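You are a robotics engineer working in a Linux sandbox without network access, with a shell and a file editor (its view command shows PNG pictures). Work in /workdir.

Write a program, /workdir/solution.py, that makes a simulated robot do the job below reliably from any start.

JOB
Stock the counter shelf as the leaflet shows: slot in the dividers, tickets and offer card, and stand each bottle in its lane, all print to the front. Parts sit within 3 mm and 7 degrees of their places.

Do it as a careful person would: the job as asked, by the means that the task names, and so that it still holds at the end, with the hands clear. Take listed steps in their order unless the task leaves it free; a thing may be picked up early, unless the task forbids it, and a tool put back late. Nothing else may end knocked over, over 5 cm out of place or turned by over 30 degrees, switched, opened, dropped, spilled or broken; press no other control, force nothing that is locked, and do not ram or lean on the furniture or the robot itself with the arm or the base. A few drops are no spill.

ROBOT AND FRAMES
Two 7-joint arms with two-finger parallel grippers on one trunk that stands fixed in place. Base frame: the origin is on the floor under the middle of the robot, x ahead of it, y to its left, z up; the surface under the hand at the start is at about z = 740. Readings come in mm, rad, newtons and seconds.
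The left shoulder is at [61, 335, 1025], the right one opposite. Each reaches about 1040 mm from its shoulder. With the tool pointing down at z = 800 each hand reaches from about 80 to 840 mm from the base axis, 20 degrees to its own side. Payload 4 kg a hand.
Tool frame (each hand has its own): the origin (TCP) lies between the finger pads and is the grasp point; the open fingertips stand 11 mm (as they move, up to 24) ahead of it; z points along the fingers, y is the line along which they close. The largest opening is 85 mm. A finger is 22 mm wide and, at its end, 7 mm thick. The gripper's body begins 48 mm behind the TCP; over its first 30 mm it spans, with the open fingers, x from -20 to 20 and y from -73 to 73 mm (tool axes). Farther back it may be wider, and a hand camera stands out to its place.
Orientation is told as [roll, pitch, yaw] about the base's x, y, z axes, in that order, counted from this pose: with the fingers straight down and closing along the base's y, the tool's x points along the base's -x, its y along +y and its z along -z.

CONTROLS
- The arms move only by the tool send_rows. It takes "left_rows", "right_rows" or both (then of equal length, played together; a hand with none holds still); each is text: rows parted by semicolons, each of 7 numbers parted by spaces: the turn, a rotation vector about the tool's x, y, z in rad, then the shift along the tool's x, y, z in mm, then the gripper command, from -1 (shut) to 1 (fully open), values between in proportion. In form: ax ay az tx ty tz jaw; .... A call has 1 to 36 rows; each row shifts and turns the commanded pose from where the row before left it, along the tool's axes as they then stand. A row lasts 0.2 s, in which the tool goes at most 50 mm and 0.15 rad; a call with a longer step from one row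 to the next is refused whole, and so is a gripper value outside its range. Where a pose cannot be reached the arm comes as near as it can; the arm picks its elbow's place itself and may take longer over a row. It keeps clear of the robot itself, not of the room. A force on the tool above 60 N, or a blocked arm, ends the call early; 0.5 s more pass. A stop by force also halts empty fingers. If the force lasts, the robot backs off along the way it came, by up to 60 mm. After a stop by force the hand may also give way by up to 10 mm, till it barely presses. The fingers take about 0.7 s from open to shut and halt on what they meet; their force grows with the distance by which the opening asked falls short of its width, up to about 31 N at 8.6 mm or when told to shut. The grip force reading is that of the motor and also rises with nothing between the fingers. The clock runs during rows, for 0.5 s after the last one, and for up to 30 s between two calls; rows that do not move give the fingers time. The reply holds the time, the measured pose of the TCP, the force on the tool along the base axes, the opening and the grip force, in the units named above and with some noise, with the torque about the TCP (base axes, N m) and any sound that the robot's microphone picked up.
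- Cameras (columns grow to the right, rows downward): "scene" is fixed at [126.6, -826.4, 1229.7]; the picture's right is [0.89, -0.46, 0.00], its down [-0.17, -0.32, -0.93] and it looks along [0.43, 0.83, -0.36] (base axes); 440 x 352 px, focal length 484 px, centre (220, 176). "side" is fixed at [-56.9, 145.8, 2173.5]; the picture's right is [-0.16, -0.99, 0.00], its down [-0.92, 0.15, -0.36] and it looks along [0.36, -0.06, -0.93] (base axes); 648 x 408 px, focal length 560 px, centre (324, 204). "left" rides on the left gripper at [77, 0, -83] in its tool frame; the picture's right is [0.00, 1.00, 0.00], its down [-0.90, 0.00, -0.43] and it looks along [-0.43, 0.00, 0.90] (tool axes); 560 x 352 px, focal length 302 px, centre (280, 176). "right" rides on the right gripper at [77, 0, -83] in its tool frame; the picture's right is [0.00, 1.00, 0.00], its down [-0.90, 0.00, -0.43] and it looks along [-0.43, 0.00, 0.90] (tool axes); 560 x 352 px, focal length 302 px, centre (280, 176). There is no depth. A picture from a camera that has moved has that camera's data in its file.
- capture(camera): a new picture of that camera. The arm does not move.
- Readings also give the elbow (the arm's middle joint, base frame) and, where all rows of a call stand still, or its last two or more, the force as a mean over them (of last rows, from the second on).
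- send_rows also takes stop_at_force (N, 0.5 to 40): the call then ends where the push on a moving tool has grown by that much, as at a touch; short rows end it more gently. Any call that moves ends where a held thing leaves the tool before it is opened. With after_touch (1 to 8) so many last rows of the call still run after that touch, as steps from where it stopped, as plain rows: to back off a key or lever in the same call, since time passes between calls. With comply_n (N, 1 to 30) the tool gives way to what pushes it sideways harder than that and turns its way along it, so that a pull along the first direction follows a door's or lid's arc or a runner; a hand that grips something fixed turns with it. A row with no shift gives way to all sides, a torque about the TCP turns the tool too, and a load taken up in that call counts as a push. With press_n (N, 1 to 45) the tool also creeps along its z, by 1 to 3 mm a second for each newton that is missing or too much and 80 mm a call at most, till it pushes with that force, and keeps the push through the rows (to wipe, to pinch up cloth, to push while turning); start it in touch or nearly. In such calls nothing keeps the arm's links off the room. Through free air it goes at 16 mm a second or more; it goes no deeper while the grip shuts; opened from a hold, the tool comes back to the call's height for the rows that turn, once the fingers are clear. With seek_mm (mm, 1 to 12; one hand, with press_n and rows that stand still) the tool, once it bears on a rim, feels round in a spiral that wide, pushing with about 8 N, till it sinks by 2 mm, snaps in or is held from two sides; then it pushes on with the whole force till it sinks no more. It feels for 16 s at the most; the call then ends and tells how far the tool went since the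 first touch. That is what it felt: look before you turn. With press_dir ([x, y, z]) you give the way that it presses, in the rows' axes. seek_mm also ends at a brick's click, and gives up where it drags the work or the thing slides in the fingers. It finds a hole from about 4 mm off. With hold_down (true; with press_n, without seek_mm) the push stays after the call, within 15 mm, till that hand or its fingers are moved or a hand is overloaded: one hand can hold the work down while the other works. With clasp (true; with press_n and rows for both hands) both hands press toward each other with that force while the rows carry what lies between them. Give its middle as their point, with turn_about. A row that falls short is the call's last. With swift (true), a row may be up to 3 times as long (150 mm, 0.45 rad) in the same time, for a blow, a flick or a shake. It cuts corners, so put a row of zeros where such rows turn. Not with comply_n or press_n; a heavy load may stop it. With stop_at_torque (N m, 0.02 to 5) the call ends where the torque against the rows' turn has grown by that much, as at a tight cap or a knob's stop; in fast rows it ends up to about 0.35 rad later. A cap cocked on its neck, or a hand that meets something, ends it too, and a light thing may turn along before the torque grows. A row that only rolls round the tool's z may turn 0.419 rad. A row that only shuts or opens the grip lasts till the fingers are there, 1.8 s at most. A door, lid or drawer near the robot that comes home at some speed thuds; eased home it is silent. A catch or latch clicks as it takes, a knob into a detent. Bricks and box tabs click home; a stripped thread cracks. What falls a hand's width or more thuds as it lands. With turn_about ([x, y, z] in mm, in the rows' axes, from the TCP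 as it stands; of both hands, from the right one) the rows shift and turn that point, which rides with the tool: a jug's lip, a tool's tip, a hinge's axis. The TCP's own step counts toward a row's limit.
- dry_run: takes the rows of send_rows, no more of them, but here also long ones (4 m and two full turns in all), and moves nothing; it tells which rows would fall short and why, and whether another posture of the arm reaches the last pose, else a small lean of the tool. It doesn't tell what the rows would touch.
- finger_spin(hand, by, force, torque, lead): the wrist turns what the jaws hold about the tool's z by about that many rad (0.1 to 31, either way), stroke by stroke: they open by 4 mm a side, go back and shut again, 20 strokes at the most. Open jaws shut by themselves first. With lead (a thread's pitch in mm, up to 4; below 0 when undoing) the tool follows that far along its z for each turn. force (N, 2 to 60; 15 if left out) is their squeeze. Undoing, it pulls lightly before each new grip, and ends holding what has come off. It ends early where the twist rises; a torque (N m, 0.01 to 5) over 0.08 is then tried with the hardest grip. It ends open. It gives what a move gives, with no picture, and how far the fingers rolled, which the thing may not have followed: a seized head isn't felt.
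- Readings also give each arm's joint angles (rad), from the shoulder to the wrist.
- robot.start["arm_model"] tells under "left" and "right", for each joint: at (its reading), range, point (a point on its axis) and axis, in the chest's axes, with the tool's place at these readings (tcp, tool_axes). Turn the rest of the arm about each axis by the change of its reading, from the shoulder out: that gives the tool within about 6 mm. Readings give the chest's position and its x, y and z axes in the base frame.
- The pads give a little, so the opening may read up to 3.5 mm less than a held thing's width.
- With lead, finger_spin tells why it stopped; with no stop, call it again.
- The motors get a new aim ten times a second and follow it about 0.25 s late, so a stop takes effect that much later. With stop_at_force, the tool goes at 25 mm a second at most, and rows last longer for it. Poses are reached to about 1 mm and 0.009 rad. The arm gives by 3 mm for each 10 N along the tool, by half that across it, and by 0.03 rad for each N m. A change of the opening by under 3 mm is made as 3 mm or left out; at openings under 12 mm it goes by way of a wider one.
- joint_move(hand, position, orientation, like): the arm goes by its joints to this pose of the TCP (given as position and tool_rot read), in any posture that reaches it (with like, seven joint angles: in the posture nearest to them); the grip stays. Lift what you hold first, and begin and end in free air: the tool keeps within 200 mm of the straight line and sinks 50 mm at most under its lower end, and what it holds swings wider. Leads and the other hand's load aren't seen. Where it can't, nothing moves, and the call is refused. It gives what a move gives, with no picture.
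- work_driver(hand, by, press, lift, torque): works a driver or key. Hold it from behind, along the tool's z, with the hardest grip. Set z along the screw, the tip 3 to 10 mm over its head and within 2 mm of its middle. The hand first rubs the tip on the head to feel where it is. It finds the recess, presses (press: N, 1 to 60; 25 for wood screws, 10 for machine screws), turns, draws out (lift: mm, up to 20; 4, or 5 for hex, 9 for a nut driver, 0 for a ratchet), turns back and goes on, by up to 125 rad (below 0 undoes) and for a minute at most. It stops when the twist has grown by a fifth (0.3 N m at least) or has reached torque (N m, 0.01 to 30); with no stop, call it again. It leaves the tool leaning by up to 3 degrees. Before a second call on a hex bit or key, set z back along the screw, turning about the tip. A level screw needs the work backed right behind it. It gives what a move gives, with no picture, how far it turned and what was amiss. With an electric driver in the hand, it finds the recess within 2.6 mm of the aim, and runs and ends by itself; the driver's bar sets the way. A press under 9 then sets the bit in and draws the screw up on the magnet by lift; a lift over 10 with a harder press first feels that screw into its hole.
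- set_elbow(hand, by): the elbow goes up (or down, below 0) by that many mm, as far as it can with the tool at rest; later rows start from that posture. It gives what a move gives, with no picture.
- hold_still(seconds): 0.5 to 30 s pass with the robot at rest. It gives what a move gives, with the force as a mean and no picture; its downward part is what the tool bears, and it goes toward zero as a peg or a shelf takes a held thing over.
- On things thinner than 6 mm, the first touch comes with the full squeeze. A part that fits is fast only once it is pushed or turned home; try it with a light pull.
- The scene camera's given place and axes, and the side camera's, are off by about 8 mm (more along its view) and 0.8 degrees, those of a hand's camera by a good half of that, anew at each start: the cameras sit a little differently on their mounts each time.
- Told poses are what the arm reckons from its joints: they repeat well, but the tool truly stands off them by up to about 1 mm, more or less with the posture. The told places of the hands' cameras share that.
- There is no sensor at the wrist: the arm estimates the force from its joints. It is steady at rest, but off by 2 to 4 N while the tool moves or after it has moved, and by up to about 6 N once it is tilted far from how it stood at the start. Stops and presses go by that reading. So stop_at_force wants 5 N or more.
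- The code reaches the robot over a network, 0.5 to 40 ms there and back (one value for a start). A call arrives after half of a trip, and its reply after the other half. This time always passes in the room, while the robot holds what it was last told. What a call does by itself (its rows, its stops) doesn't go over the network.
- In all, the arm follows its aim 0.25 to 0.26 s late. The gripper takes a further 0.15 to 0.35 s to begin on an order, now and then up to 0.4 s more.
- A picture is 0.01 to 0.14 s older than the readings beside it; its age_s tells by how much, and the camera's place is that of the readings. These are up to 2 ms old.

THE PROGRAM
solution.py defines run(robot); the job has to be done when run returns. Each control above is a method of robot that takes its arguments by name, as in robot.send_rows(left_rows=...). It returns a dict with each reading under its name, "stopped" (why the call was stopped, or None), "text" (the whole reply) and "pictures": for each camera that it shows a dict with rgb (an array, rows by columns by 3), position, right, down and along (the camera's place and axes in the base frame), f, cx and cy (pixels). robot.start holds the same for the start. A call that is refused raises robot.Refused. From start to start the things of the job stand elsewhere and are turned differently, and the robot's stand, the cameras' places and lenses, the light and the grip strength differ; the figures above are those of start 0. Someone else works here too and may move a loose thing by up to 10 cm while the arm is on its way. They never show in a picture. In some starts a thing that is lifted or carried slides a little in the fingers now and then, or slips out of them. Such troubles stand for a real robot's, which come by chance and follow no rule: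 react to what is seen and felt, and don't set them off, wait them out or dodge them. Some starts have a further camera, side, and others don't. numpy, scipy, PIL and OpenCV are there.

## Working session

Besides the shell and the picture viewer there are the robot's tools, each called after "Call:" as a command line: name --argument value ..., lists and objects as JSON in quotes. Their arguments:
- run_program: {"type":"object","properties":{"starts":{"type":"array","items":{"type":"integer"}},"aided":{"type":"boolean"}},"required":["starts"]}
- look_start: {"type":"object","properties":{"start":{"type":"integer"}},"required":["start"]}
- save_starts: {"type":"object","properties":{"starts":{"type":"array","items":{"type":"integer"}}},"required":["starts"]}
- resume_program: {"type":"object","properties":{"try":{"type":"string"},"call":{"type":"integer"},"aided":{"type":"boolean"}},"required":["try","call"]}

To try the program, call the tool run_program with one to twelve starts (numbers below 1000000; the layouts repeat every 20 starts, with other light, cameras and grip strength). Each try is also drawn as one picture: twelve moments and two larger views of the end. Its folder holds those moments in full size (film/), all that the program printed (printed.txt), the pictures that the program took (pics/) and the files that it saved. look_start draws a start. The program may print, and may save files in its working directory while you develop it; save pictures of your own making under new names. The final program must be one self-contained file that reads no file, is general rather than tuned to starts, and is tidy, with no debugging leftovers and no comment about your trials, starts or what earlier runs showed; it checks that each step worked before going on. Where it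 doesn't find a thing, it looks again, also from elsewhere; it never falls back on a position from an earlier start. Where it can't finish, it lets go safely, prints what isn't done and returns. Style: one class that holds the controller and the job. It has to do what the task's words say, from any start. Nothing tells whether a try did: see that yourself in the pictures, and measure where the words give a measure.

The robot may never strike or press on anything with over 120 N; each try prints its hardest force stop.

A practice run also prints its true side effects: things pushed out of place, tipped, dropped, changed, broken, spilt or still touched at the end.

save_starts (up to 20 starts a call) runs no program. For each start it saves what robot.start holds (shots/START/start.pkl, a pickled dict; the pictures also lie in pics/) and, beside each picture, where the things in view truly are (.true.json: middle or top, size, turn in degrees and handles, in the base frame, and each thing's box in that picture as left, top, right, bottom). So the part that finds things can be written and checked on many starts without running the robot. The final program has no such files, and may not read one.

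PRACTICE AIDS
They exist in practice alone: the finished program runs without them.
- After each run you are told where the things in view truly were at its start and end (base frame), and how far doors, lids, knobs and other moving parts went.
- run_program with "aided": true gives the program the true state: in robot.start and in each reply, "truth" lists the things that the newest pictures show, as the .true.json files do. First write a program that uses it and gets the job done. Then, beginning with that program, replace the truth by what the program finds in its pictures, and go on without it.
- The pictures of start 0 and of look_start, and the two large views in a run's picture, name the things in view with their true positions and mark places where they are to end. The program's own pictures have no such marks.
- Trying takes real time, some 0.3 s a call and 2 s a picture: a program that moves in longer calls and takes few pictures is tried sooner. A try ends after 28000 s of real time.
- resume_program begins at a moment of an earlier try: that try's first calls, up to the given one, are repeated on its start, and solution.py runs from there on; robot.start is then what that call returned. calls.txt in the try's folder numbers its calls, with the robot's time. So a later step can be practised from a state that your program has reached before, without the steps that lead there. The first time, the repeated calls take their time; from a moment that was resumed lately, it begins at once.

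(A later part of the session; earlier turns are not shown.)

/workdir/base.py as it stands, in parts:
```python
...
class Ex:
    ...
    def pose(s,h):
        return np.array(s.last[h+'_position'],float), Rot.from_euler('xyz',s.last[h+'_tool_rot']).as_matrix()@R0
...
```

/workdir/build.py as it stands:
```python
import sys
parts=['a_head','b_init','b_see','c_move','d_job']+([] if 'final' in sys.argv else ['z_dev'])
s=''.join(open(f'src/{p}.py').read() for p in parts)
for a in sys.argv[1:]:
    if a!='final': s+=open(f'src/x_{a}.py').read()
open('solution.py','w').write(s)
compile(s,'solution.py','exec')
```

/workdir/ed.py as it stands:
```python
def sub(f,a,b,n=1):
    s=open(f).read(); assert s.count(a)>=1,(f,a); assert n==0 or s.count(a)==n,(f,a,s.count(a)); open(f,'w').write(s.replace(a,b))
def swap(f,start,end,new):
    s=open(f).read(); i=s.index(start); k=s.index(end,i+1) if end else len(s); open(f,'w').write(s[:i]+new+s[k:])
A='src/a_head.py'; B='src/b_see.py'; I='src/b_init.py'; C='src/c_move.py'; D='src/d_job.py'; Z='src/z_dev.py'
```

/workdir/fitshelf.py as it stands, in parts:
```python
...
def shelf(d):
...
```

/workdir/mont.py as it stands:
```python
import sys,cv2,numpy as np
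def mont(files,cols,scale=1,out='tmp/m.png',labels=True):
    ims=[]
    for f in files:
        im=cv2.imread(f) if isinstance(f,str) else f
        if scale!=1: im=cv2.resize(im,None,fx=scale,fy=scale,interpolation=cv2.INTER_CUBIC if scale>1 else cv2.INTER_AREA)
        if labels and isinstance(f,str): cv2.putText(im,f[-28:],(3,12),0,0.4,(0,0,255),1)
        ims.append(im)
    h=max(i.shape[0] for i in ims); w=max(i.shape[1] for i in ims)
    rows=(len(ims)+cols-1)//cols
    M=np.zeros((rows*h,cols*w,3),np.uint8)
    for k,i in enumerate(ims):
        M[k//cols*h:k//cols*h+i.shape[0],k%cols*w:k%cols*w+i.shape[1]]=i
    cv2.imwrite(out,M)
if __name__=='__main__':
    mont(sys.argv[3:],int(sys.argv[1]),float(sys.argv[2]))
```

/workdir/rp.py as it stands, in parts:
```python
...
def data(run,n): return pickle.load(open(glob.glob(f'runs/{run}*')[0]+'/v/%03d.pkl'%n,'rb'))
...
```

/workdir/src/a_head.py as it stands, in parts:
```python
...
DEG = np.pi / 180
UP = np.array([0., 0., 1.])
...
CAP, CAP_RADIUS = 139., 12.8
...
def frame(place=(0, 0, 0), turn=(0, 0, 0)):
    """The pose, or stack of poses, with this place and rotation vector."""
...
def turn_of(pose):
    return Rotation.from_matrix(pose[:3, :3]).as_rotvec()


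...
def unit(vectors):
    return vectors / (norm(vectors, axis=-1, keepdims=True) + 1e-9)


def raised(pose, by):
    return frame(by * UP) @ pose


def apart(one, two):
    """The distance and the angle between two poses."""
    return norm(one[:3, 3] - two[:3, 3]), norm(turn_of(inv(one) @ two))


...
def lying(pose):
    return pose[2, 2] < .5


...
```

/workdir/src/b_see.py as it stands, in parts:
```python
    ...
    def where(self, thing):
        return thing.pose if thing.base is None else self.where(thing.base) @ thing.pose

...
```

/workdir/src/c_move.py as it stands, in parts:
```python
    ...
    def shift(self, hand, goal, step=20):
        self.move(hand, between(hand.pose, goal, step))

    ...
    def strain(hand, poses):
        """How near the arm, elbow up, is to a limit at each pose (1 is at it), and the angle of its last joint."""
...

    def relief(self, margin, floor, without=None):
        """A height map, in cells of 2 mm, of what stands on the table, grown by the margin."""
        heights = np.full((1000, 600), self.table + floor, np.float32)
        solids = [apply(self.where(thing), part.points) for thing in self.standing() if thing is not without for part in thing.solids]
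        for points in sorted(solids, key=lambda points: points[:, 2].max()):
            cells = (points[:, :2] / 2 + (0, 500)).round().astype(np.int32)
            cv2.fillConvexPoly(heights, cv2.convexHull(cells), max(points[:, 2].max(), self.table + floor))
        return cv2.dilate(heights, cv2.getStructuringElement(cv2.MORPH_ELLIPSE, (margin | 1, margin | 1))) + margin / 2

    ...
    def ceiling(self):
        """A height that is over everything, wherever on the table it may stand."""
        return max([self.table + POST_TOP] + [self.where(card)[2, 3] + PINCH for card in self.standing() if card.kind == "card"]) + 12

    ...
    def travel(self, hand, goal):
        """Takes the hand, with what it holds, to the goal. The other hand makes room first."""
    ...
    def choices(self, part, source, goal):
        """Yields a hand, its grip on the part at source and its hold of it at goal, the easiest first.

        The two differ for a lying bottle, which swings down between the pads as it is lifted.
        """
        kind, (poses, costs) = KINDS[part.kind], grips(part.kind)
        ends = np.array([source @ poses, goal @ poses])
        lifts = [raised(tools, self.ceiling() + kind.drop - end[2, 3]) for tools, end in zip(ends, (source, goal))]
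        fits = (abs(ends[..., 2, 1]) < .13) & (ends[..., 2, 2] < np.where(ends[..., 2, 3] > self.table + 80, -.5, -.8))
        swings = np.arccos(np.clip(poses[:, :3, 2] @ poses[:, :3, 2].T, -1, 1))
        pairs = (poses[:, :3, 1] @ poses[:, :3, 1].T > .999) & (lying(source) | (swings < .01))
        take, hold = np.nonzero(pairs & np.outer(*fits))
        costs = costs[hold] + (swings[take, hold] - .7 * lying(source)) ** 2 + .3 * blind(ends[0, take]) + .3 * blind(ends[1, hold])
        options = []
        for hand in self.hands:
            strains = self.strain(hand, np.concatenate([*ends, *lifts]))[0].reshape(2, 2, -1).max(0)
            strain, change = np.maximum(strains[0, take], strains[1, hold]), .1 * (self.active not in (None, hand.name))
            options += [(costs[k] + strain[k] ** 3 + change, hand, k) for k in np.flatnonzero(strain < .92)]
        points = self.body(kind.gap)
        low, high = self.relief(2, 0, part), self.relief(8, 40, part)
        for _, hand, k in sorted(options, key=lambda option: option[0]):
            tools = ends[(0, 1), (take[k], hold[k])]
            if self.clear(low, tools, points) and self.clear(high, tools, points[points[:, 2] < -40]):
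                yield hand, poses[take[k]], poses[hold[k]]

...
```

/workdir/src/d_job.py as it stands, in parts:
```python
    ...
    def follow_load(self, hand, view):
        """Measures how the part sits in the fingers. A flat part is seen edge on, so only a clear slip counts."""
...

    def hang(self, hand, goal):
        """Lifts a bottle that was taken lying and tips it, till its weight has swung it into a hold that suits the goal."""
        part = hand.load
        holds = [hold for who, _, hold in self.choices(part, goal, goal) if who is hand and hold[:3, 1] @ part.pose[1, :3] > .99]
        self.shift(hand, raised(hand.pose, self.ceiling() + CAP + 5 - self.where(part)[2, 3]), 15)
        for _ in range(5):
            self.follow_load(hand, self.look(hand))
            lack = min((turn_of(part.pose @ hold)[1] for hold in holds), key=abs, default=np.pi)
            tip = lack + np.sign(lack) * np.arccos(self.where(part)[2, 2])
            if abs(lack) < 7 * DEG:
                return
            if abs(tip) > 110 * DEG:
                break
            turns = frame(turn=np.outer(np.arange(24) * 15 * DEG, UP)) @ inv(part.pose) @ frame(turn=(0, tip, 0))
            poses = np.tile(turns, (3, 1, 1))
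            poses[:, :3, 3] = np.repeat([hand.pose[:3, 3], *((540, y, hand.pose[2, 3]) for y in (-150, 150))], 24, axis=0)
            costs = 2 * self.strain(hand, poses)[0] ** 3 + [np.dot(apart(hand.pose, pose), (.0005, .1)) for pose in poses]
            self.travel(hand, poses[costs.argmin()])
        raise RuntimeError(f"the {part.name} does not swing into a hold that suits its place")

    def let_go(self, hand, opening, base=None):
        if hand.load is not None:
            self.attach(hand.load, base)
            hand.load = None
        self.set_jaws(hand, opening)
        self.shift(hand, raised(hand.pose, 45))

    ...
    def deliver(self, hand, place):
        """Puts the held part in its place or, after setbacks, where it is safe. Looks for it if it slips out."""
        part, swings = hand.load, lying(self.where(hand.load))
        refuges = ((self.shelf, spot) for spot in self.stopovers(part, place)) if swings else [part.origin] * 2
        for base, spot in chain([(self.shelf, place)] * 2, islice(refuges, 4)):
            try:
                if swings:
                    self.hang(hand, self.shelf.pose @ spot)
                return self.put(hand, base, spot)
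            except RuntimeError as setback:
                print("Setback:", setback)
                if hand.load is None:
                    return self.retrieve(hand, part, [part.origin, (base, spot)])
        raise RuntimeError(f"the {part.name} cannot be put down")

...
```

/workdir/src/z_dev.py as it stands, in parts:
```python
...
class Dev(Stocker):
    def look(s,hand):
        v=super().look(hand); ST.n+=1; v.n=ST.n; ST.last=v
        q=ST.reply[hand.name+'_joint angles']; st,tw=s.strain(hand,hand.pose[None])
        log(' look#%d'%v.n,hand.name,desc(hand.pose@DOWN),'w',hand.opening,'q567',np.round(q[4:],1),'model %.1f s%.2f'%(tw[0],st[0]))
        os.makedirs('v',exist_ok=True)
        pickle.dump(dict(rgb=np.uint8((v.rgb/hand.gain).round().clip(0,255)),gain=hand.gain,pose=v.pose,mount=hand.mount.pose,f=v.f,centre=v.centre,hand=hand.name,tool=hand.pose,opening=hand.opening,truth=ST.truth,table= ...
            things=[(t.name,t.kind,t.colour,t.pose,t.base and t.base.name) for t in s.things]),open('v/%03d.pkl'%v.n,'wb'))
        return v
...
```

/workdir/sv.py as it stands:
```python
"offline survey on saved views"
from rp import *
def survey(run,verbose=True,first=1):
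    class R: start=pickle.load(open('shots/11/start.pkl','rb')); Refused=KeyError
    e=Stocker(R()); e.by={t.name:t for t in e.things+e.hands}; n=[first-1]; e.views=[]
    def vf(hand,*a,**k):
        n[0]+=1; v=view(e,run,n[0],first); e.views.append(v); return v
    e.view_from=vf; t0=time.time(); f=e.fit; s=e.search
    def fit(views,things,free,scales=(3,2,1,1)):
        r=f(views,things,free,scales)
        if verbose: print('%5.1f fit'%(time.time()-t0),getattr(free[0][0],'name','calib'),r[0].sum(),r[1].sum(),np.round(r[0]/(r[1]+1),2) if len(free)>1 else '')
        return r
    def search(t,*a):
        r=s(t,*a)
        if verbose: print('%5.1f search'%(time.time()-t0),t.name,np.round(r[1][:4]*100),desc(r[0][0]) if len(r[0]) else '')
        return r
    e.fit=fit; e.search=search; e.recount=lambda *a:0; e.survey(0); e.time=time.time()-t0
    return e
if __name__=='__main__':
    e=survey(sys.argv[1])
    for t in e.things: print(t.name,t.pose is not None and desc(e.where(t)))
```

```bash
cd /workdir && python - <<'E'
from ed import *
sub(C,'''        lifts = [raised(tools, self.ceiling() + kind.drop - end[2, 3]) for tools, end in zip(ends, (source, goal))]
''','''        lifts = [raised(tools, kind.drop + (40 if lying(end) else self.ceiling() - end[2, 3])) for tools, end in zip(ends, (source, goal))]
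''')
sub(C,'''    def relief(self,''','''    def easiest(self, hand, poses):
        """The pose that suits the arm best and is nearest to the present one."""
        return poses[np.argmin(2 * self.strain(hand, poses)[0] ** 3 + [np.dot(apart(hand.pose, pose), (.0005, .1)) for pose in poses])]

    def relief(self,''')
swap(D,'    def hang(','    def let_go(','''    def lift(self, hand):
        """Draws a lying bottle up by its cap till it hangs free, then on to the ceiling, leaning out if it is far."""
        self.shift(hand, raised(hand.pose, CAP + 40), 12)
        poses = frame(turn=np.outer((0, .2, .4), unit(np.cross(hand.pose[:3, 3] - hand.shoulder, UP)))) @ hand.pose
        poses[:, :3, 3] = *hand.pose[:2, 3], self.ceiling() + CAP + 15
        self.shift(hand, self.easiest(hand, poses))

    def swing(self, hand, goal):
        """Tips the hanging bottle out till its weight has turned it into a hold that suits the goal."""
        part = hand.load
        holds = [hold for who, _, hold in self.choices(part, goal, goal) if who is hand and hold[:3, 1] @ part.pose[1, :3] > .99]
        for _ in range(5):
            self.follow_load(hand, self.look(hand))
            lack = min((turn_of(part.pose @ hold)[1] for hold in holds), key=abs, default=np.pi)
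            tip = lack + np.sign(lack) * np.arccos(self.where(part)[2, 2])
            if abs(lack) < 7 * DEG:
                return
            if abs(tip) > 110 * DEG:
                break
            poses = np.tile(frame(turn=np.outer(np.arange(24) * 15 * DEG, UP)) @ inv(part.pose) @ frame(turn=(0, tip, 0)), (2, 1, 1))
            poses[:, :3, 3] = np.repeat([(540, y, self.ceiling() + CAP + 15) for y in (-150, 150)], 24, axis=0)
            self.travel(hand, self.easiest(hand, poses))
        raise RuntimeError(f"the {part.name} does not swing into a hold that suits its place")

''')
sub(D,'''                if swings:
                    self.hang(hand, self.shelf.pose @ spot)
''','''                if swings and hand.pose[2, 3] < self.table + 60:
                    self.lift(hand)
                if swings:
                    self.swing(hand, self.shelf.pose @ spot)
''')
E
python build.py reds; export OMP_NUM_THREADS=1 OPENBLAS_NUM_THREADS=1; (python t10.py 009_start2{0,1,2,3,4} > tmp/a.txt 2>&1 &  python t10.py 009_start2{5,6,7,8,9} > tmp/b.txt 2>&1; wait); cat tmp/a.txt tmp/b.txt | sed 's/proof.*//' | sed 's/ d.* t[lr][0-9/]* / /'
```

```text
20 0s Rl56-0/6 Rl68-0/7 Br11/3 Gr11/3 Yr11/6 Rl79-0/8 Rl56-11/5 Br11/4 NONE-bottlegreen Yr23/6 cl11/3 
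21 1s Rl79-34/6 Rl79-34/4 Bl34/3 Gr34/3 Yr23/6 Rr56-11/6 Rl79-34/2 Br45/5 Gr34/3 Yr22/3 cr34/7 
22 0s Rl79-34/6 Rl79-34/4 Br34/4 Gr34/3 Yr23/6 Rr56-11/7 Rl79-34/2 Br23/6 NONE-bottlegreen Yr22/2 cl23/6 
23 1s Rr56-11/8 Rr56-11/7 Br22/3 Gr23/2 Yr11/3 Rr68-11/8 Rl79-23/6 Br11/5 Gr11/3 Yr11/2 cr11/5 
24 1s Rr68-11/5 Rr56-11/6 Bl23/5 Gr22/4 Yr23/4 Rl79-23/3 Rl79-23/2 Br23/7 Gr23/4 Yr11/4 cl11/5 
25 1s Rr56-11/6 Rr56-11/5 Br22/4 Gr23/3 Yr11/3 Rr79-11/5 Rl79-34/3 Br11/6 Gr11/4 Yr11/2 cr11/4 
26 1s Rl79-34/7 Rl79-34/6 Br34/6 Gr34/6 Yr34/8 Rr56-11/7 Rl79-34/3 Br23/8 NONE-bottlegreen Yr34/5> Yl11/8 cl34/7 
27 1s Rr56-11/6 Rl79-23/3 Bl34/3 Gr34/3 Yr11/7 Rr68-11/5 Rl56-11/5 Br23/6 Gr22/4 Yr11/5 cl11/5 
28 1s Rr56-11/7 Rr56-11/5 Br23/6 Gr23/4 Yr23/2 Rr68-11/5 Rl79-23/4 Br22/4 Gr23/2 Yr11/3 cr11/6 
29 0s Rl79-34/6 Rl79-23/8 Bl34/4 Gr34/5 Yr34/7 Rr56-11/6 Rl79-34/2 Br45/7 NONE-bottlegreen Yr34/5 cr34/7 
```

Call:
run_program --starts '[20,21,22,23,26]' --aided true

```text
start 20: the program ran to its end; ended at 381 s after 195 calls; force stops 0; side effects: none; picture: runs/012_start20/film.png
truly, at the start (base frame, mm): counter shelf middle [577.0, 26.0, 827.0], turned 85.0 degrees; shelf divider middle [340.0, 150.0, 776.0], turned -84.0 degrees; shelf divider middle [377.0, 155.0, 776.0], turned -84.0 degrees; shelf divider middle [351.0, 49.0, 776.0], turned -84.0 degrees; shelf divider middle [388.0, 53.0, 776.0], turned -84.0 degrees; shelf ticket middle [408.0, -128.0, 768.0], turned -84.0 degrees; shelf ticket middle [362.0, -52.0, 768.0], turned -84.0 degrees; shelf ticket middle [441.0, -84.0, 768.0], turned -84.0 degrees; shelf ticket middle [370.0, -132.0, 768.0], turned -84.0 degrees; shelf ticket middle [399.0, -48.0, 768.0], turned -84.0 degrees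; special offer card middle [421.0, 108.0, 787.0], turned -84.0 degrees; small toilet gel bottle middle [452.0, -243.0, 819.0], turned -64.0 degrees; small toilet gel bottle middle [547.0, -329.0, 819.0], turned 116.0 degrees; small floor cleaner bottle middle [463.0, -338.0, 819.0], turned -9.0 degrees; small floor cleaner bottle middle [621.0, -224.0, 819.0], turned -119.0 degrees; small dish liquid bottle middle [546.0, -216.0, 819.0], turned -130.0 degrees
truly, at the end (base frame, mm): counter shelf middle [577.0, 26.0, 827.0], turned 85.0 degrees; shelf divider middle [340.0, 150.0, 776.0], turned -84.0 degrees; shelf divider middle [377.0, 155.0, 776.0], turned -84.0 degrees; shelf divider middle [351.0, 49.0, 776.0], turned -84.0 degrees; shelf divider middle [388.0, 53.0, 776.0], turned -84.0 degrees; shelf ticket middle [408.0, -128.0, 768.0], turned -84.0 degrees; shelf ticket middle [362.0, -52.0, 768.0], turned -84.0 degrees; shelf ticket middle [441.0, -84.0, 768.0], turned -84.0 degrees; shelf ticket middle [370.0, -132.0, 768.0], turned -84.0 degrees; shelf ticket middle [399.0, -48.0, 768.0], turned -84.0 degrees; special offer card middle [421.0, 108.0, 787.0], turned -84.0 degrees; small toilet gel bottle middle [452.0, -243.0, 819.0], turned -64.0 degrees; small toilet gel bottle middle [547.0, -329.0, 819.0], turned 116.0 degrees; small floor cleaner bottle middle [463.0, -338.0, 819.0], turned -9.0 degrees; small floor cleaner bottle middle [621.0, -224.0, 819.0], turned -119.0 degrees; small dish liquid bottle middle [546.0, -216.0, 819.0], turned -130.0 degrees
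Setback: the red bottle 9 does not swing into a hold that suits its place
Setback: the red bottle 9 does not swing into a hold that suits its place
Setback: the red bottle 4 does not swing into a hold that suits its place
Setback: the red bottle 4 does not swing into a hold that suits its place
Setback: the red bottle 4 does not swing into a hold that suits its place
Setback: the red bottle 4 does not swing into a hold that suits its place
Setback: the red bottle 4 does not swing into a hold that suits its place
Setback: the red bottle 3 does not swing into a hold that suits its place
Setback: the red bottle 3 does not swing into a hold that suits its place
Setback: the red bottle 3 does not swing into a hold that suits its place
Setback: the red bottle 3 does not swing into a hold that suits its place
Setback: the red bottle 3 does not swing into a hold that suits its place
Setback: the red bottle 3 does not swing into a hold that suits its place
Stopped, as the red bottle 3 cannot be put down. Not done: red bottle, red bottle, card.

start 21: the program ran to its end; ended at 140 s after 62 calls; force stops 0; side effects: none; picture: runs/012_start21/film.png
truly, at the start (base frame, mm): counter shelf middle [620.0, 19.0, 827.0], turned -94.0 degrees; shelf divider middle [440.0, 192.0, 776.0], turned -96.0 degrees; shelf divider middle [478.0, 188.0, 776.0], turned -96.0 degrees; shelf divider middle [429.0, 91.0, 776.0], turned -96.0 degrees; shelf divider middle [466.0, 86.0, 776.0], turned -96.0 degrees; shelf ticket middle [447.0, -95.0, 768.0], turned -96.0 degrees; shelf ticket middle [418.0, -11.0, 768.0], turned -96.0 degrees; shelf ticket middle [489.0, -59.0, 768.0], turned -96.0 degrees; shelf ticket middle [409.0, -90.0, 768.0], turned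 -96.0 degrees; shelf ticket middle [455.0, -15.0, 768.0], turned -96.0 degrees; special offer card middle [510.0, 133.0, 787.0], turned -96.0 degrees; small toilet gel bottle middle [484.0, -230.0, 819.0], turned -73.0 degrees; small toilet gel bottle middle [582.0, -335.0, 819.0], turned -103.0 degrees; small floor cleaner bottle middle [480.0, -326.0, 819.0], turned -18.0 degrees; small floor cleaner bottle middle [665.0, -232.0, 819.0], turned -146.0 degrees; small dish liquid bottle middle [569.0, -234.0, 819.0], turned 37.0 degrees
truly, at the end (base frame, mm): counter shelf middle [620.0, 19.0, 827.0], turned -94.0 degrees; shelf divider middle [440.0, 192.0, 776.0], turned -96.0 degrees; shelf divider middle [478.0, 188.0, 776.0], turned -96.0 degrees; shelf divider middle [429.0, 91.0, 776.0], turned -96.0 degrees; shelf divider middle [466.0, 86.0, 776.0], turned -96.0 degrees; shelf ticket middle [447.0, -95.0, 768.0], turned -96.0 degrees; shelf ticket middle [418.0, -11.0, 768.0], turned -96.0 degrees; shelf ticket middle [489.0, -59.0, 768.0], turned -96.0 degrees; shelf ticket middle [409.0, -90.0, 768.0], turned -96.0 degrees; shelf ticket middle [455.0, -15.0, 768.0], turned -96.0 degrees; special offer card middle [510.0, 133.0, 787.0], turned -96.0 degrees; small toilet gel bottle middle [484.0, -230.0, 819.0], turned -73.0 degrees; small toilet gel bottle middle [582.0, -335.0, 819.0], turned -103.0 degrees; small floor cleaner bottle middle [480.0, -326.0, 819.0], turned -18.0 degrees; small floor cleaner bottle middle [665.0, -232.0, 819.0], turned -146.0 degrees; small dish liquid bottle middle [569.0, -234.0, 819.0], turned 37.0 degrees
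Setback: the red bottle 8 is not seen in the hand
Setback: the red bottle 8 is not seen in the hand
Setback: the red bottle 8 is not seen in the hand
Setback: the red bottle 8 is not seen in the hand
Setback: the red bottle 8 is not seen in the hand
Setback: the red bottle 8 is not seen in the hand
Stopped, as the red bottle 8 cannot be put down. Not done: red bottle, red bottle, red bottle, red bottle, card.

start 22: the program ran to its end; ended at 141 s after 65 calls; force stops 0; side effects: none; picture: runs/012_start22/film.png
truly, at the start (base frame, mm): counter shelf middle [596.0, 27.0, 827.0], turned -85.0 degrees; shelf divider middle [381.0, 161.0, 776.0], turned -88.0 degrees; shelf divider middle [419.0, 162.0, 776.0], turned -88.0 degrees; shelf divider middle [384.0, 59.0, 776.0], turned -88.0 degrees; shelf divider middle [422.0, 60.0, 776.0], turned -88.0 degrees; shelf ticket middle [427.0, -122.0, 768.0], turned -88.0 degrees; shelf ticket middle [387.0, -43.0, 768.0], turned -88.0 degrees; shelf ticket middle [464.0, -81.0, 768.0], turned -88.0 degrees; shelf ticket middle [389.0, -123.0, 768.0], turned -88.0 degrees; shelf ticket middle [425.0, -42.0, 768.0], turned -88.0 degrees; special offer card middle [458.0, 112.0, 787.0], turned -88.0 degrees; small toilet gel bottle middle [449.0, -236.0, 819.0], turned -24.0 degrees; small toilet gel bottle middle [551.0, -337.0, 819.0], turned 111.0 degrees; small floor cleaner bottle middle [466.0, -338.0, 819.0], turned -14.0 degrees; small floor cleaner bottle middle [634.0, -240.0, 819.0], turned -124.0 degrees; small dish liquid bottle middle [549.0, -241.0, 819.0], turned 41.0 degrees
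truly, at the end (base frame, mm): counter shelf middle [596.0, 27.0, 827.0], turned -85.0 degrees; shelf divider middle [381.0, 161.0, 776.0], turned -88.0 degrees; shelf divider middle [419.0, 162.0, 776.0], turned -88.0 degrees; shelf divider middle [384.0, 59.0, 776.0], turned -88.0 degrees; shelf divider middle [422.0, 60.0, 776.0], turned -88.0 degrees; shelf ticket middle [427.0, -122.0, 768.0], turned -88.0 degrees; shelf ticket middle [387.0, -43.0, 768.0], turned -88.0 degrees; shelf ticket middle [464.0, -81.0, 768.0], turned -88.0 degrees; shelf ticket middle [389.0, -123.0, 768.0], turned -88.0 degrees; shelf ticket middle [425.0, -42.0, 768.0], turned -88.0 degrees; special offer card middle [458.0, 112.0, 787.0], turned -88.0 degrees; small toilet gel bottle middle [449.0, -236.0, 819.0], turned -24.0 degrees; small toilet gel bottle middle [551.0, -337.0, 819.0], turned 111.0 degrees; small floor cleaner bottle middle [466.0, -338.0, 819.0], turned -14.0 degrees; small floor cleaner bottle middle [634.0, -240.0, 819.0], turned -124.0 degrees; small dish liquid bottle middle [549.0, -241.0, 819.0], turned 41.0 degrees
Setback: the red bottle 4 does not swing into a hold that suits its place
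Setback: the red bottle 4 does not swing into a hold that suits its place
Setback: the red bottle 4 does not swing into a hold that suits its place
Setback: the red bottle 4 does not swing into a hold that suits its place
Setback: the red bottle 4 does not swing into a hold that suits its place
Setback: the red bottle 4 does not swing into a hold that suits its place
Stopped, as the red bottle 4 cannot be put down. Not done: red bottle, red bottle, red bottle, red bottle, card.

start 23: the program ran to its end; ended at 362 s after 185 calls; force stops 0; side effects: none; picture: runs/012_start23/film.png
truly, at the start (base frame, mm): counter shelf middle [519.0, -35.0, 827.0], turned -77.0 degrees; shelf divider middle [303.0, 84.0, 776.0], turned -86.0 degrees; shelf divider middle [341.0, 87.0, 776.0], turned -86.0 degrees; shelf divider middle [310.0, -18.0, 776.0], turned -86.0 degrees; shelf divider middle [348.0, -15.0, 776.0], turned -86.0 degrees; shelf ticket middle [361.0, -196.0, 768.0], turned -86.0 degrees; shelf ticket middle [317.0, -119.0, 768.0], turned -86.0 degrees; shelf ticket middle [396.0, -154.0, 768.0], turned -86.0 degrees; shelf ticket middle [323.0, -199.0, 768.0], turned -86.0 degrees; shelf ticket middle [355.0, -117.0, 768.0], turned -86.0 degrees; special offer card middle [382.0, 39.0, 787.0], turned -86.0 degrees; small toilet gel bottle middle [386.0, -336.0, 819.0], turned -68.0 degrees; small toilet gel bottle middle [475.0, -428.0, 819.0], turned 112.0 degrees; small floor cleaner bottle middle [396.0, -450.0, 819.0], turned 86.0 degrees; small floor cleaner bottle middle [556.0, -329.0, 819.0], turned -123.0 degrees; small dish liquid bottle middle [455.0, -310.0, 819.0], turned -140.0 degrees
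truly, at the end (base frame, mm): counter shelf middle [519.0, -35.0, 827.0], turned -77.0 degrees; shelf divider middle [303.0, 84.0, 776.0], turned -86.0 degrees; shelf divider middle [341.0, 87.0, 776.0], turned -86.0 degrees; shelf divider middle [310.0, -18.0, 776.0], turned -86.0 degrees; shelf divider middle [348.0, -15.0, 776.0], turned -86.0 degrees; shelf ticket middle [361.0, -196.0, 768.0], turned -86.0 degrees; shelf ticket middle [317.0, -119.0, 768.0], turned -86.0 degrees; shelf ticket middle [396.0, -154.0, 768.0], turned -86.0 degrees; shelf ticket middle [323.0, -199.0, 768.0], turned -86.0 degrees; shelf ticket middle [355.0, -117.0, 768.0], turned -86.0 degrees; special offer card middle [382.0, 39.0, 787.0], turned -86.0 degrees; small toilet gel bottle middle [386.0, -336.0, 819.0], turned -68.0 degrees; small toilet gel bottle middle [475.0, -428.0, 819.0], turned 112.0 degrees; small floor cleaner bottle middle [396.0, -450.0, 819.0], turned 86.0 degrees; small floor cleaner bottle middle [556.0, -329.0, 819.0], turned -123.0 degrees; small dish liquid bottle middle [455.0, -310.0, 819.0], turned -140.0 degrees
Setback: the red bottle 8 does not swing into a hold that suits its place
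Setback: the red bottle 8 does not swing into a hold that suits its place
Setback: the red bottle 8 does not swing into a hold that suits its place
Setback: the red bottle 8 does not swing into a hold that suits its place
Setback: the red bottle 8 does not swing into a hold that suits its place
Setback: the red bottle 8 does not swing into a hold that suits its place
Stopped, as the red bottle 8 cannot be put down. Not done: red bottle, card.

start 26: the program ran to its end; ended at 148 s after 67 calls; force stops 0; side effects: none; picture: runs/012_start26/film.png
truly, at the start (base frame, mm): counter shelf middle [631.0, 41.0, 827.0], turned -87.0 degrees; shelf divider middle [407.0, 127.0, 776.0], turned -83.0 degrees; shelf divider middle [445.0, 131.0, 776.0], turned -83.0 degrees; shelf divider middle [419.0, 26.0, 776.0], turned -83.0 degrees; shelf divider middle [457.0, 30.0, 776.0], turned -83.0 degrees; shelf ticket middle [478.0, -151.0, 768.0], turned -83.0 degrees; shelf ticket middle [431.0, -76.0, 768.0], turned -83.0 degrees; shelf ticket middle [511.0, -107.0, 768.0], turned -83.0 degrees; shelf ticket middle [441.0, -155.0, 768.0], turned -83.0 degrees; shelf ticket middle [469.0, -71.0, 768.0], turned -83.0 degrees; special offer card middle [489.0, 85.0, 787.0], turned -83.0 degrees; small toilet gel bottle middle [529.0, -291.0, 819.0], turned -56.0 degrees; small toilet gel bottle middle [634.0, -364.0, 819.0], turned 124.0 degrees; small floor cleaner bottle middle [551.0, -384.0, 819.0], turned -1.0 degrees; small floor cleaner bottle middle [694.0, -251.0, 819.0], turned -111.0 degrees; small dish liquid bottle middle [612.0, -271.0, 819.0], turned 54.0 degrees
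truly, at the end (base frame, mm): counter shelf middle [631.0, 41.0, 827.0], turned -87.0 degrees; shelf divider middle [407.0, 127.0, 776.0], turned -83.0 degrees; shelf divider middle [445.0, 131.0, 776.0], turned -83.0 degrees; shelf divider middle [419.0, 26.0, 776.0], turned -83.0 degrees; shelf divider middle [457.0, 30.0, 776.0], turned -83.0 degrees; shelf ticket middle [478.0, -151.0, 768.0], turned -83.0 degrees; shelf ticket middle [431.0, -76.0, 768.0], turned -83.0 degrees; shelf ticket middle [511.0, -107.0, 768.0], turned -83.0 degrees; shelf ticket middle [441.0, -155.0, 768.0], turned -83.0 degrees; shelf ticket middle [469.0, -71.0, 768.0], turned -83.0 degrees; special offer card middle [489.0, 85.0, 787.0], turned -83.0 degrees; small toilet gel bottle middle [529.0, -291.0, 819.0], turned -56.0 degrees; small toilet gel bottle middle [634.0, -364.0, 819.0], turned 124.0 degrees; small floor cleaner bottle middle [551.0, -384.0, 819.0], turned -1.0 degrees; small floor cleaner bottle middle [694.0, -251.0, 819.0], turned -111.0 degrees; small dish liquid bottle middle [612.0, -271.0, 819.0], turned 54.0 degrees
Setback: the red bottle 8 is not seen in the hand
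Setback: the red bottle 8 is not seen in the hand
Setback: the red bottle 8 is not seen in the hand
Setback: the red bottle 8 is not seen in the hand
Setback: the red bottle 8 is not seen in the hand
Setback: the red bottle 8 is not seen in the hand
Stopped, as the red bottle 8 cannot be put down. Not done: red bottle, red bottle, red bottle, red bottle, card.
```

```bash
cd /workdir && for s in 20 21 22 23 26; do echo == $s; grep -E "PICK|LOAD|INSPECT|SOUND|END|release" runs/012_start$s/log.txt | awk '{k=$0; sub(/^ *[0-9]+ c[0-9]+/,"",k); print}' | sed -E 's/in tool//; s/grip .* (t[0-9.]+)$/grip \1/; s/ Terr.*real/ real/' | cut -c1-110 | awk '!(/LOAD/ && $NF==last){print} {last=$NF}' | head -24; done; python -c "
from rp import *
ims=[]
for r,ns in (('012_start21',(11,12)),('012_start22',(11,12)),('012_start26',(11,12))):
    n=len(glob.glob('runs/'+r+'/v/*'))
    ims+=[data(r,n-6)['rgb'][:,:,::-1],data(r,n-5)['rgb'][:,:,::-1]]
mont(ims,2,1,'tmp/m.png')
"
```

```text
== 20
  54 c34 PICK red bottle 9 red left 0.16 [586.8 314.2 760.9] y-81.7 t90.3 grip t56.2
 115 c48   LOAD left w 25.5  [ -3.6   0.2 -19. ] y-0.3 t53.7 world tilt 86
 115 c49   LOAD left w 25.5  [ -3.8   0.2 -18.7] y-0.3 t53.5 world tilt 85
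 118 c53   LOAD left w 25.5  [ -3.5  -0.3 -19.4] y-0.5 t53.4 world tilt 53
 135 c58   LOAD left w 25.5  [ -3.6   0.  -18.6] y-0.2 t52.9 world tilt 0
 150 c66   release [  20.7 -137.   147.4] y-179.6 t0.1 F [-3.3, -1.7, 1.3] T?
 158 c71 INSPECT red bottle 9 False [ 0.5  0.2 -0. ] [ -0.    0.3 179.2] T? real 370 cpu 53
 158 c71 PICK red bottle 9 red left 0.44 [565.1 165.3 886.8] y-4.5 t0.2 grip t0.0
 180 c86   LOAD left w 25.2  [ -0.6   0.  -14.9] y-29.6 t0.3 world tilt 0
 196 c94   release [  19.7 -137.2  145.8] y-0.2 t0.1 F [-0.5, 0.1, 0.5] T?
 208 c100 INSPECT red bottle 9 True [ 0.1 -0.4 -0.3] [-0.1 -0.   0.8] T? real 446 cpu 54
 208 c100 PICK red bottle 4 red left 0.25 [506.3 302.7 760.8] y-81.8 t90.1 grip t67.5
 238 c115   LOAD left w 25.5  [ -4.7  -0.1 -18. ] y-1.0 t49.5 world tilt 72
 238 c116   LOAD left w 25.5  [ -5.2  -0.  -16.3] y-0.9 t48.2 world tilt 71
 242 c120   LOAD left w 25.5  [ -5.3  -0.1 -16.5] y-1.0 t48.0 world tilt 85
 245 c123   LOAD left w 25.5  [ -5.1   0.2 -16.6] y-0.9 t48.3 world tilt 99
 251 c129   LOAD left w 25.5  [ -5.5  -0.2 -16.3] y-1.0 t48.0 world tilt 48
 267 c134   LOAD left w 25.5  [ -5.5   0.3 -15.4] y-0.9 t47.3 world tilt 1
 274 c137   LOAD left w 25.5  [ -5.6   0.2 -15.4] y-0.7 t47.2 world tilt 0
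 281 c141   release [ -21.6 -136.6  147.3] y-179.9 t0.0 F [-2.4, -1.6, 2.8] T?
 284 c143 INSPECT red bottle 4 False [-41.2 -68.2   0. ] [  0.   0. 180.] T? real 574 cpu 56
 284 c143 PICK red bottle 4 red left 0.48 [608.7 162.9 887.1] y-4.9 t0.0 grip t0.0
 309 c158   LOAD left w 25.5  [ -0.8   0.1 -14.5] y-13.5 t0.3 world tilt 0
 323 c164   release [ 20.2 -67.5 147.1] y0.2 t0.2 F [-3.0, 0.2, -0.3] T?
== 21
  54 c34 PICK red bottle 8 red left 0.15 [691.1 299.4 761.1] y-96.8 t89.9 grip t78.8
 132 c58   release [697.4 298.4 764.4] y-96.9 t91.0 F [0.6, -1.6, -2.3] T?
 140 c62 END real 331
== 22
  55 c34 PICK red bottle 4 red left 0.16 [631.2 299.8 761. ] y-86.2 t89.9 grip t78.8
 114 c51   LOAD left w 25.5  [  3.4   0.2 -16.7] y179.8 t78.4 world tilt 86
 118 c54   LOAD left w 25.5  [  3.    0.2 -16.3] y178.9 t78.0 world tilt 108
 133 c61   release [547.1 157.9 794.8] y-135.1 t108.5 F [0.5, 0.6, -1.8] T?
 141 c65 END real 340
== 23
  54 c34 PICK red bottle 3 red right 0.33 [558.6 214.2 761.1] y-86.5 t90.2 grip t56.2
 106 c47   LOAD right w 25.6  [ -4.8   0.2 -17.9] y-0.2 t47.3 world tilt 97
 110 c50   LOAD right w 25.6  [ -5.3   0.5 -17.3] y-0.2 t42.6 world tilt 43
 115 c53   LOAD right w 25.6  [ -4.8   0.2 -17.5] y-0.4 t42.9 world tilt 0
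 131 c61   release [  20.1 -135.9  147.5] y0.1 t0.2 F [2.6, 2.7, 1.8] T?
 137 c66 INSPECT red bottle 3 False [-1.6  0.9  0.8] [-0.1  0.3  0.2] T? real 333 cpu 54
 137 c66 PICK red bottle 3 red right 0.61 [ 568.2 -161.5  887.1] y13.1 t0.3 grip t11.2
 157 c80   LOAD right w 25.6  [  0.4   0.4 -18.6] y-179.8 t10.9 world tilt 1
 164 c83   LOAD right w 25.6  [  0.3   0.4 -18.8] y-179.6 t10.8 world tilt 0
 172 c88   release [  20.4 -135.9  147.7] y0.3 t0.3 F [0.7, 1.7, 0.1] T?
 183 c93 INSPECT red bottle 3 True [-0.4 -0.1  0.1] [-0.2  0.2  3.4] T? real 399 cpu 55
 183 c93 PICK red bottle 4 red right 0.39 [477.4 209.3 761.2] y-86.5 t90.1 grip t67.5
 213 c108   LOAD right w 25.6  [ 12.6   0.5 -19.3] y-179.6 t45.2 world tilt 16
 218 c111   LOAD right w 25.6  [ 10.3  -0.2 -19.1] y-179.8 t11.3 world tilt 27
 221 c113   LOAD right w 25.6  [ 10.7   0.2 -19.3] y-179.6 t6.3 world tilt 33
 225 c116   LOAD right w 25.6  [ 10.3   0.2 -18.8] y-179.4 t5.4 world tilt 0
 239 c122   release [ 21.3 -68.8 147.1] y-0.1 t0.5 F [0.3, 0.4, -0.6] T?
 249 c127 INSPECT red bottle 4 True [ 0. -1. -0.] [-0.2  0.1  0.5] T? real 504 cpu 58
 249 c127 PICK red bottle 9 red right 0.17 [314.3 199.4 760.9] y-86.5 t89.9 grip t67.5
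 270 c139   LOAD right w 25.6  [ -5.   -0.1 -18.1] y-0.9 t42.4 world tilt 65
 275 c142   LOAD right w 25.6  [ -5.4   0.1 -16.8] y-0.9 t41.8 world tilt 42
 280 c145   LOAD right w 25.6  [ -5.4   0.1 -17.6] y-1.2 t42.1 world tilt 0
 293 c150   release [ -20.7 -136.4  147.2] y-0.1 t0.2 F [1.4, 3.2, -0.3] T?
 299 c155 INSPECT red bottle 9 True [ 0.4 -0.3 -0.1] [-0.1  0.  -0.2] T? real 587 cpu 60
== 26
  93 c40 PICK red bottle 8 red left 0.17 [588.2 293.4 761.3] y-83.6 t90.2 grip t78.8
 140 c63   release [593.6 292.1 763.1] y-83.0 t86.0 F [-1.6, 0.9, -0.5] T?
 148 c67 END real 335
```

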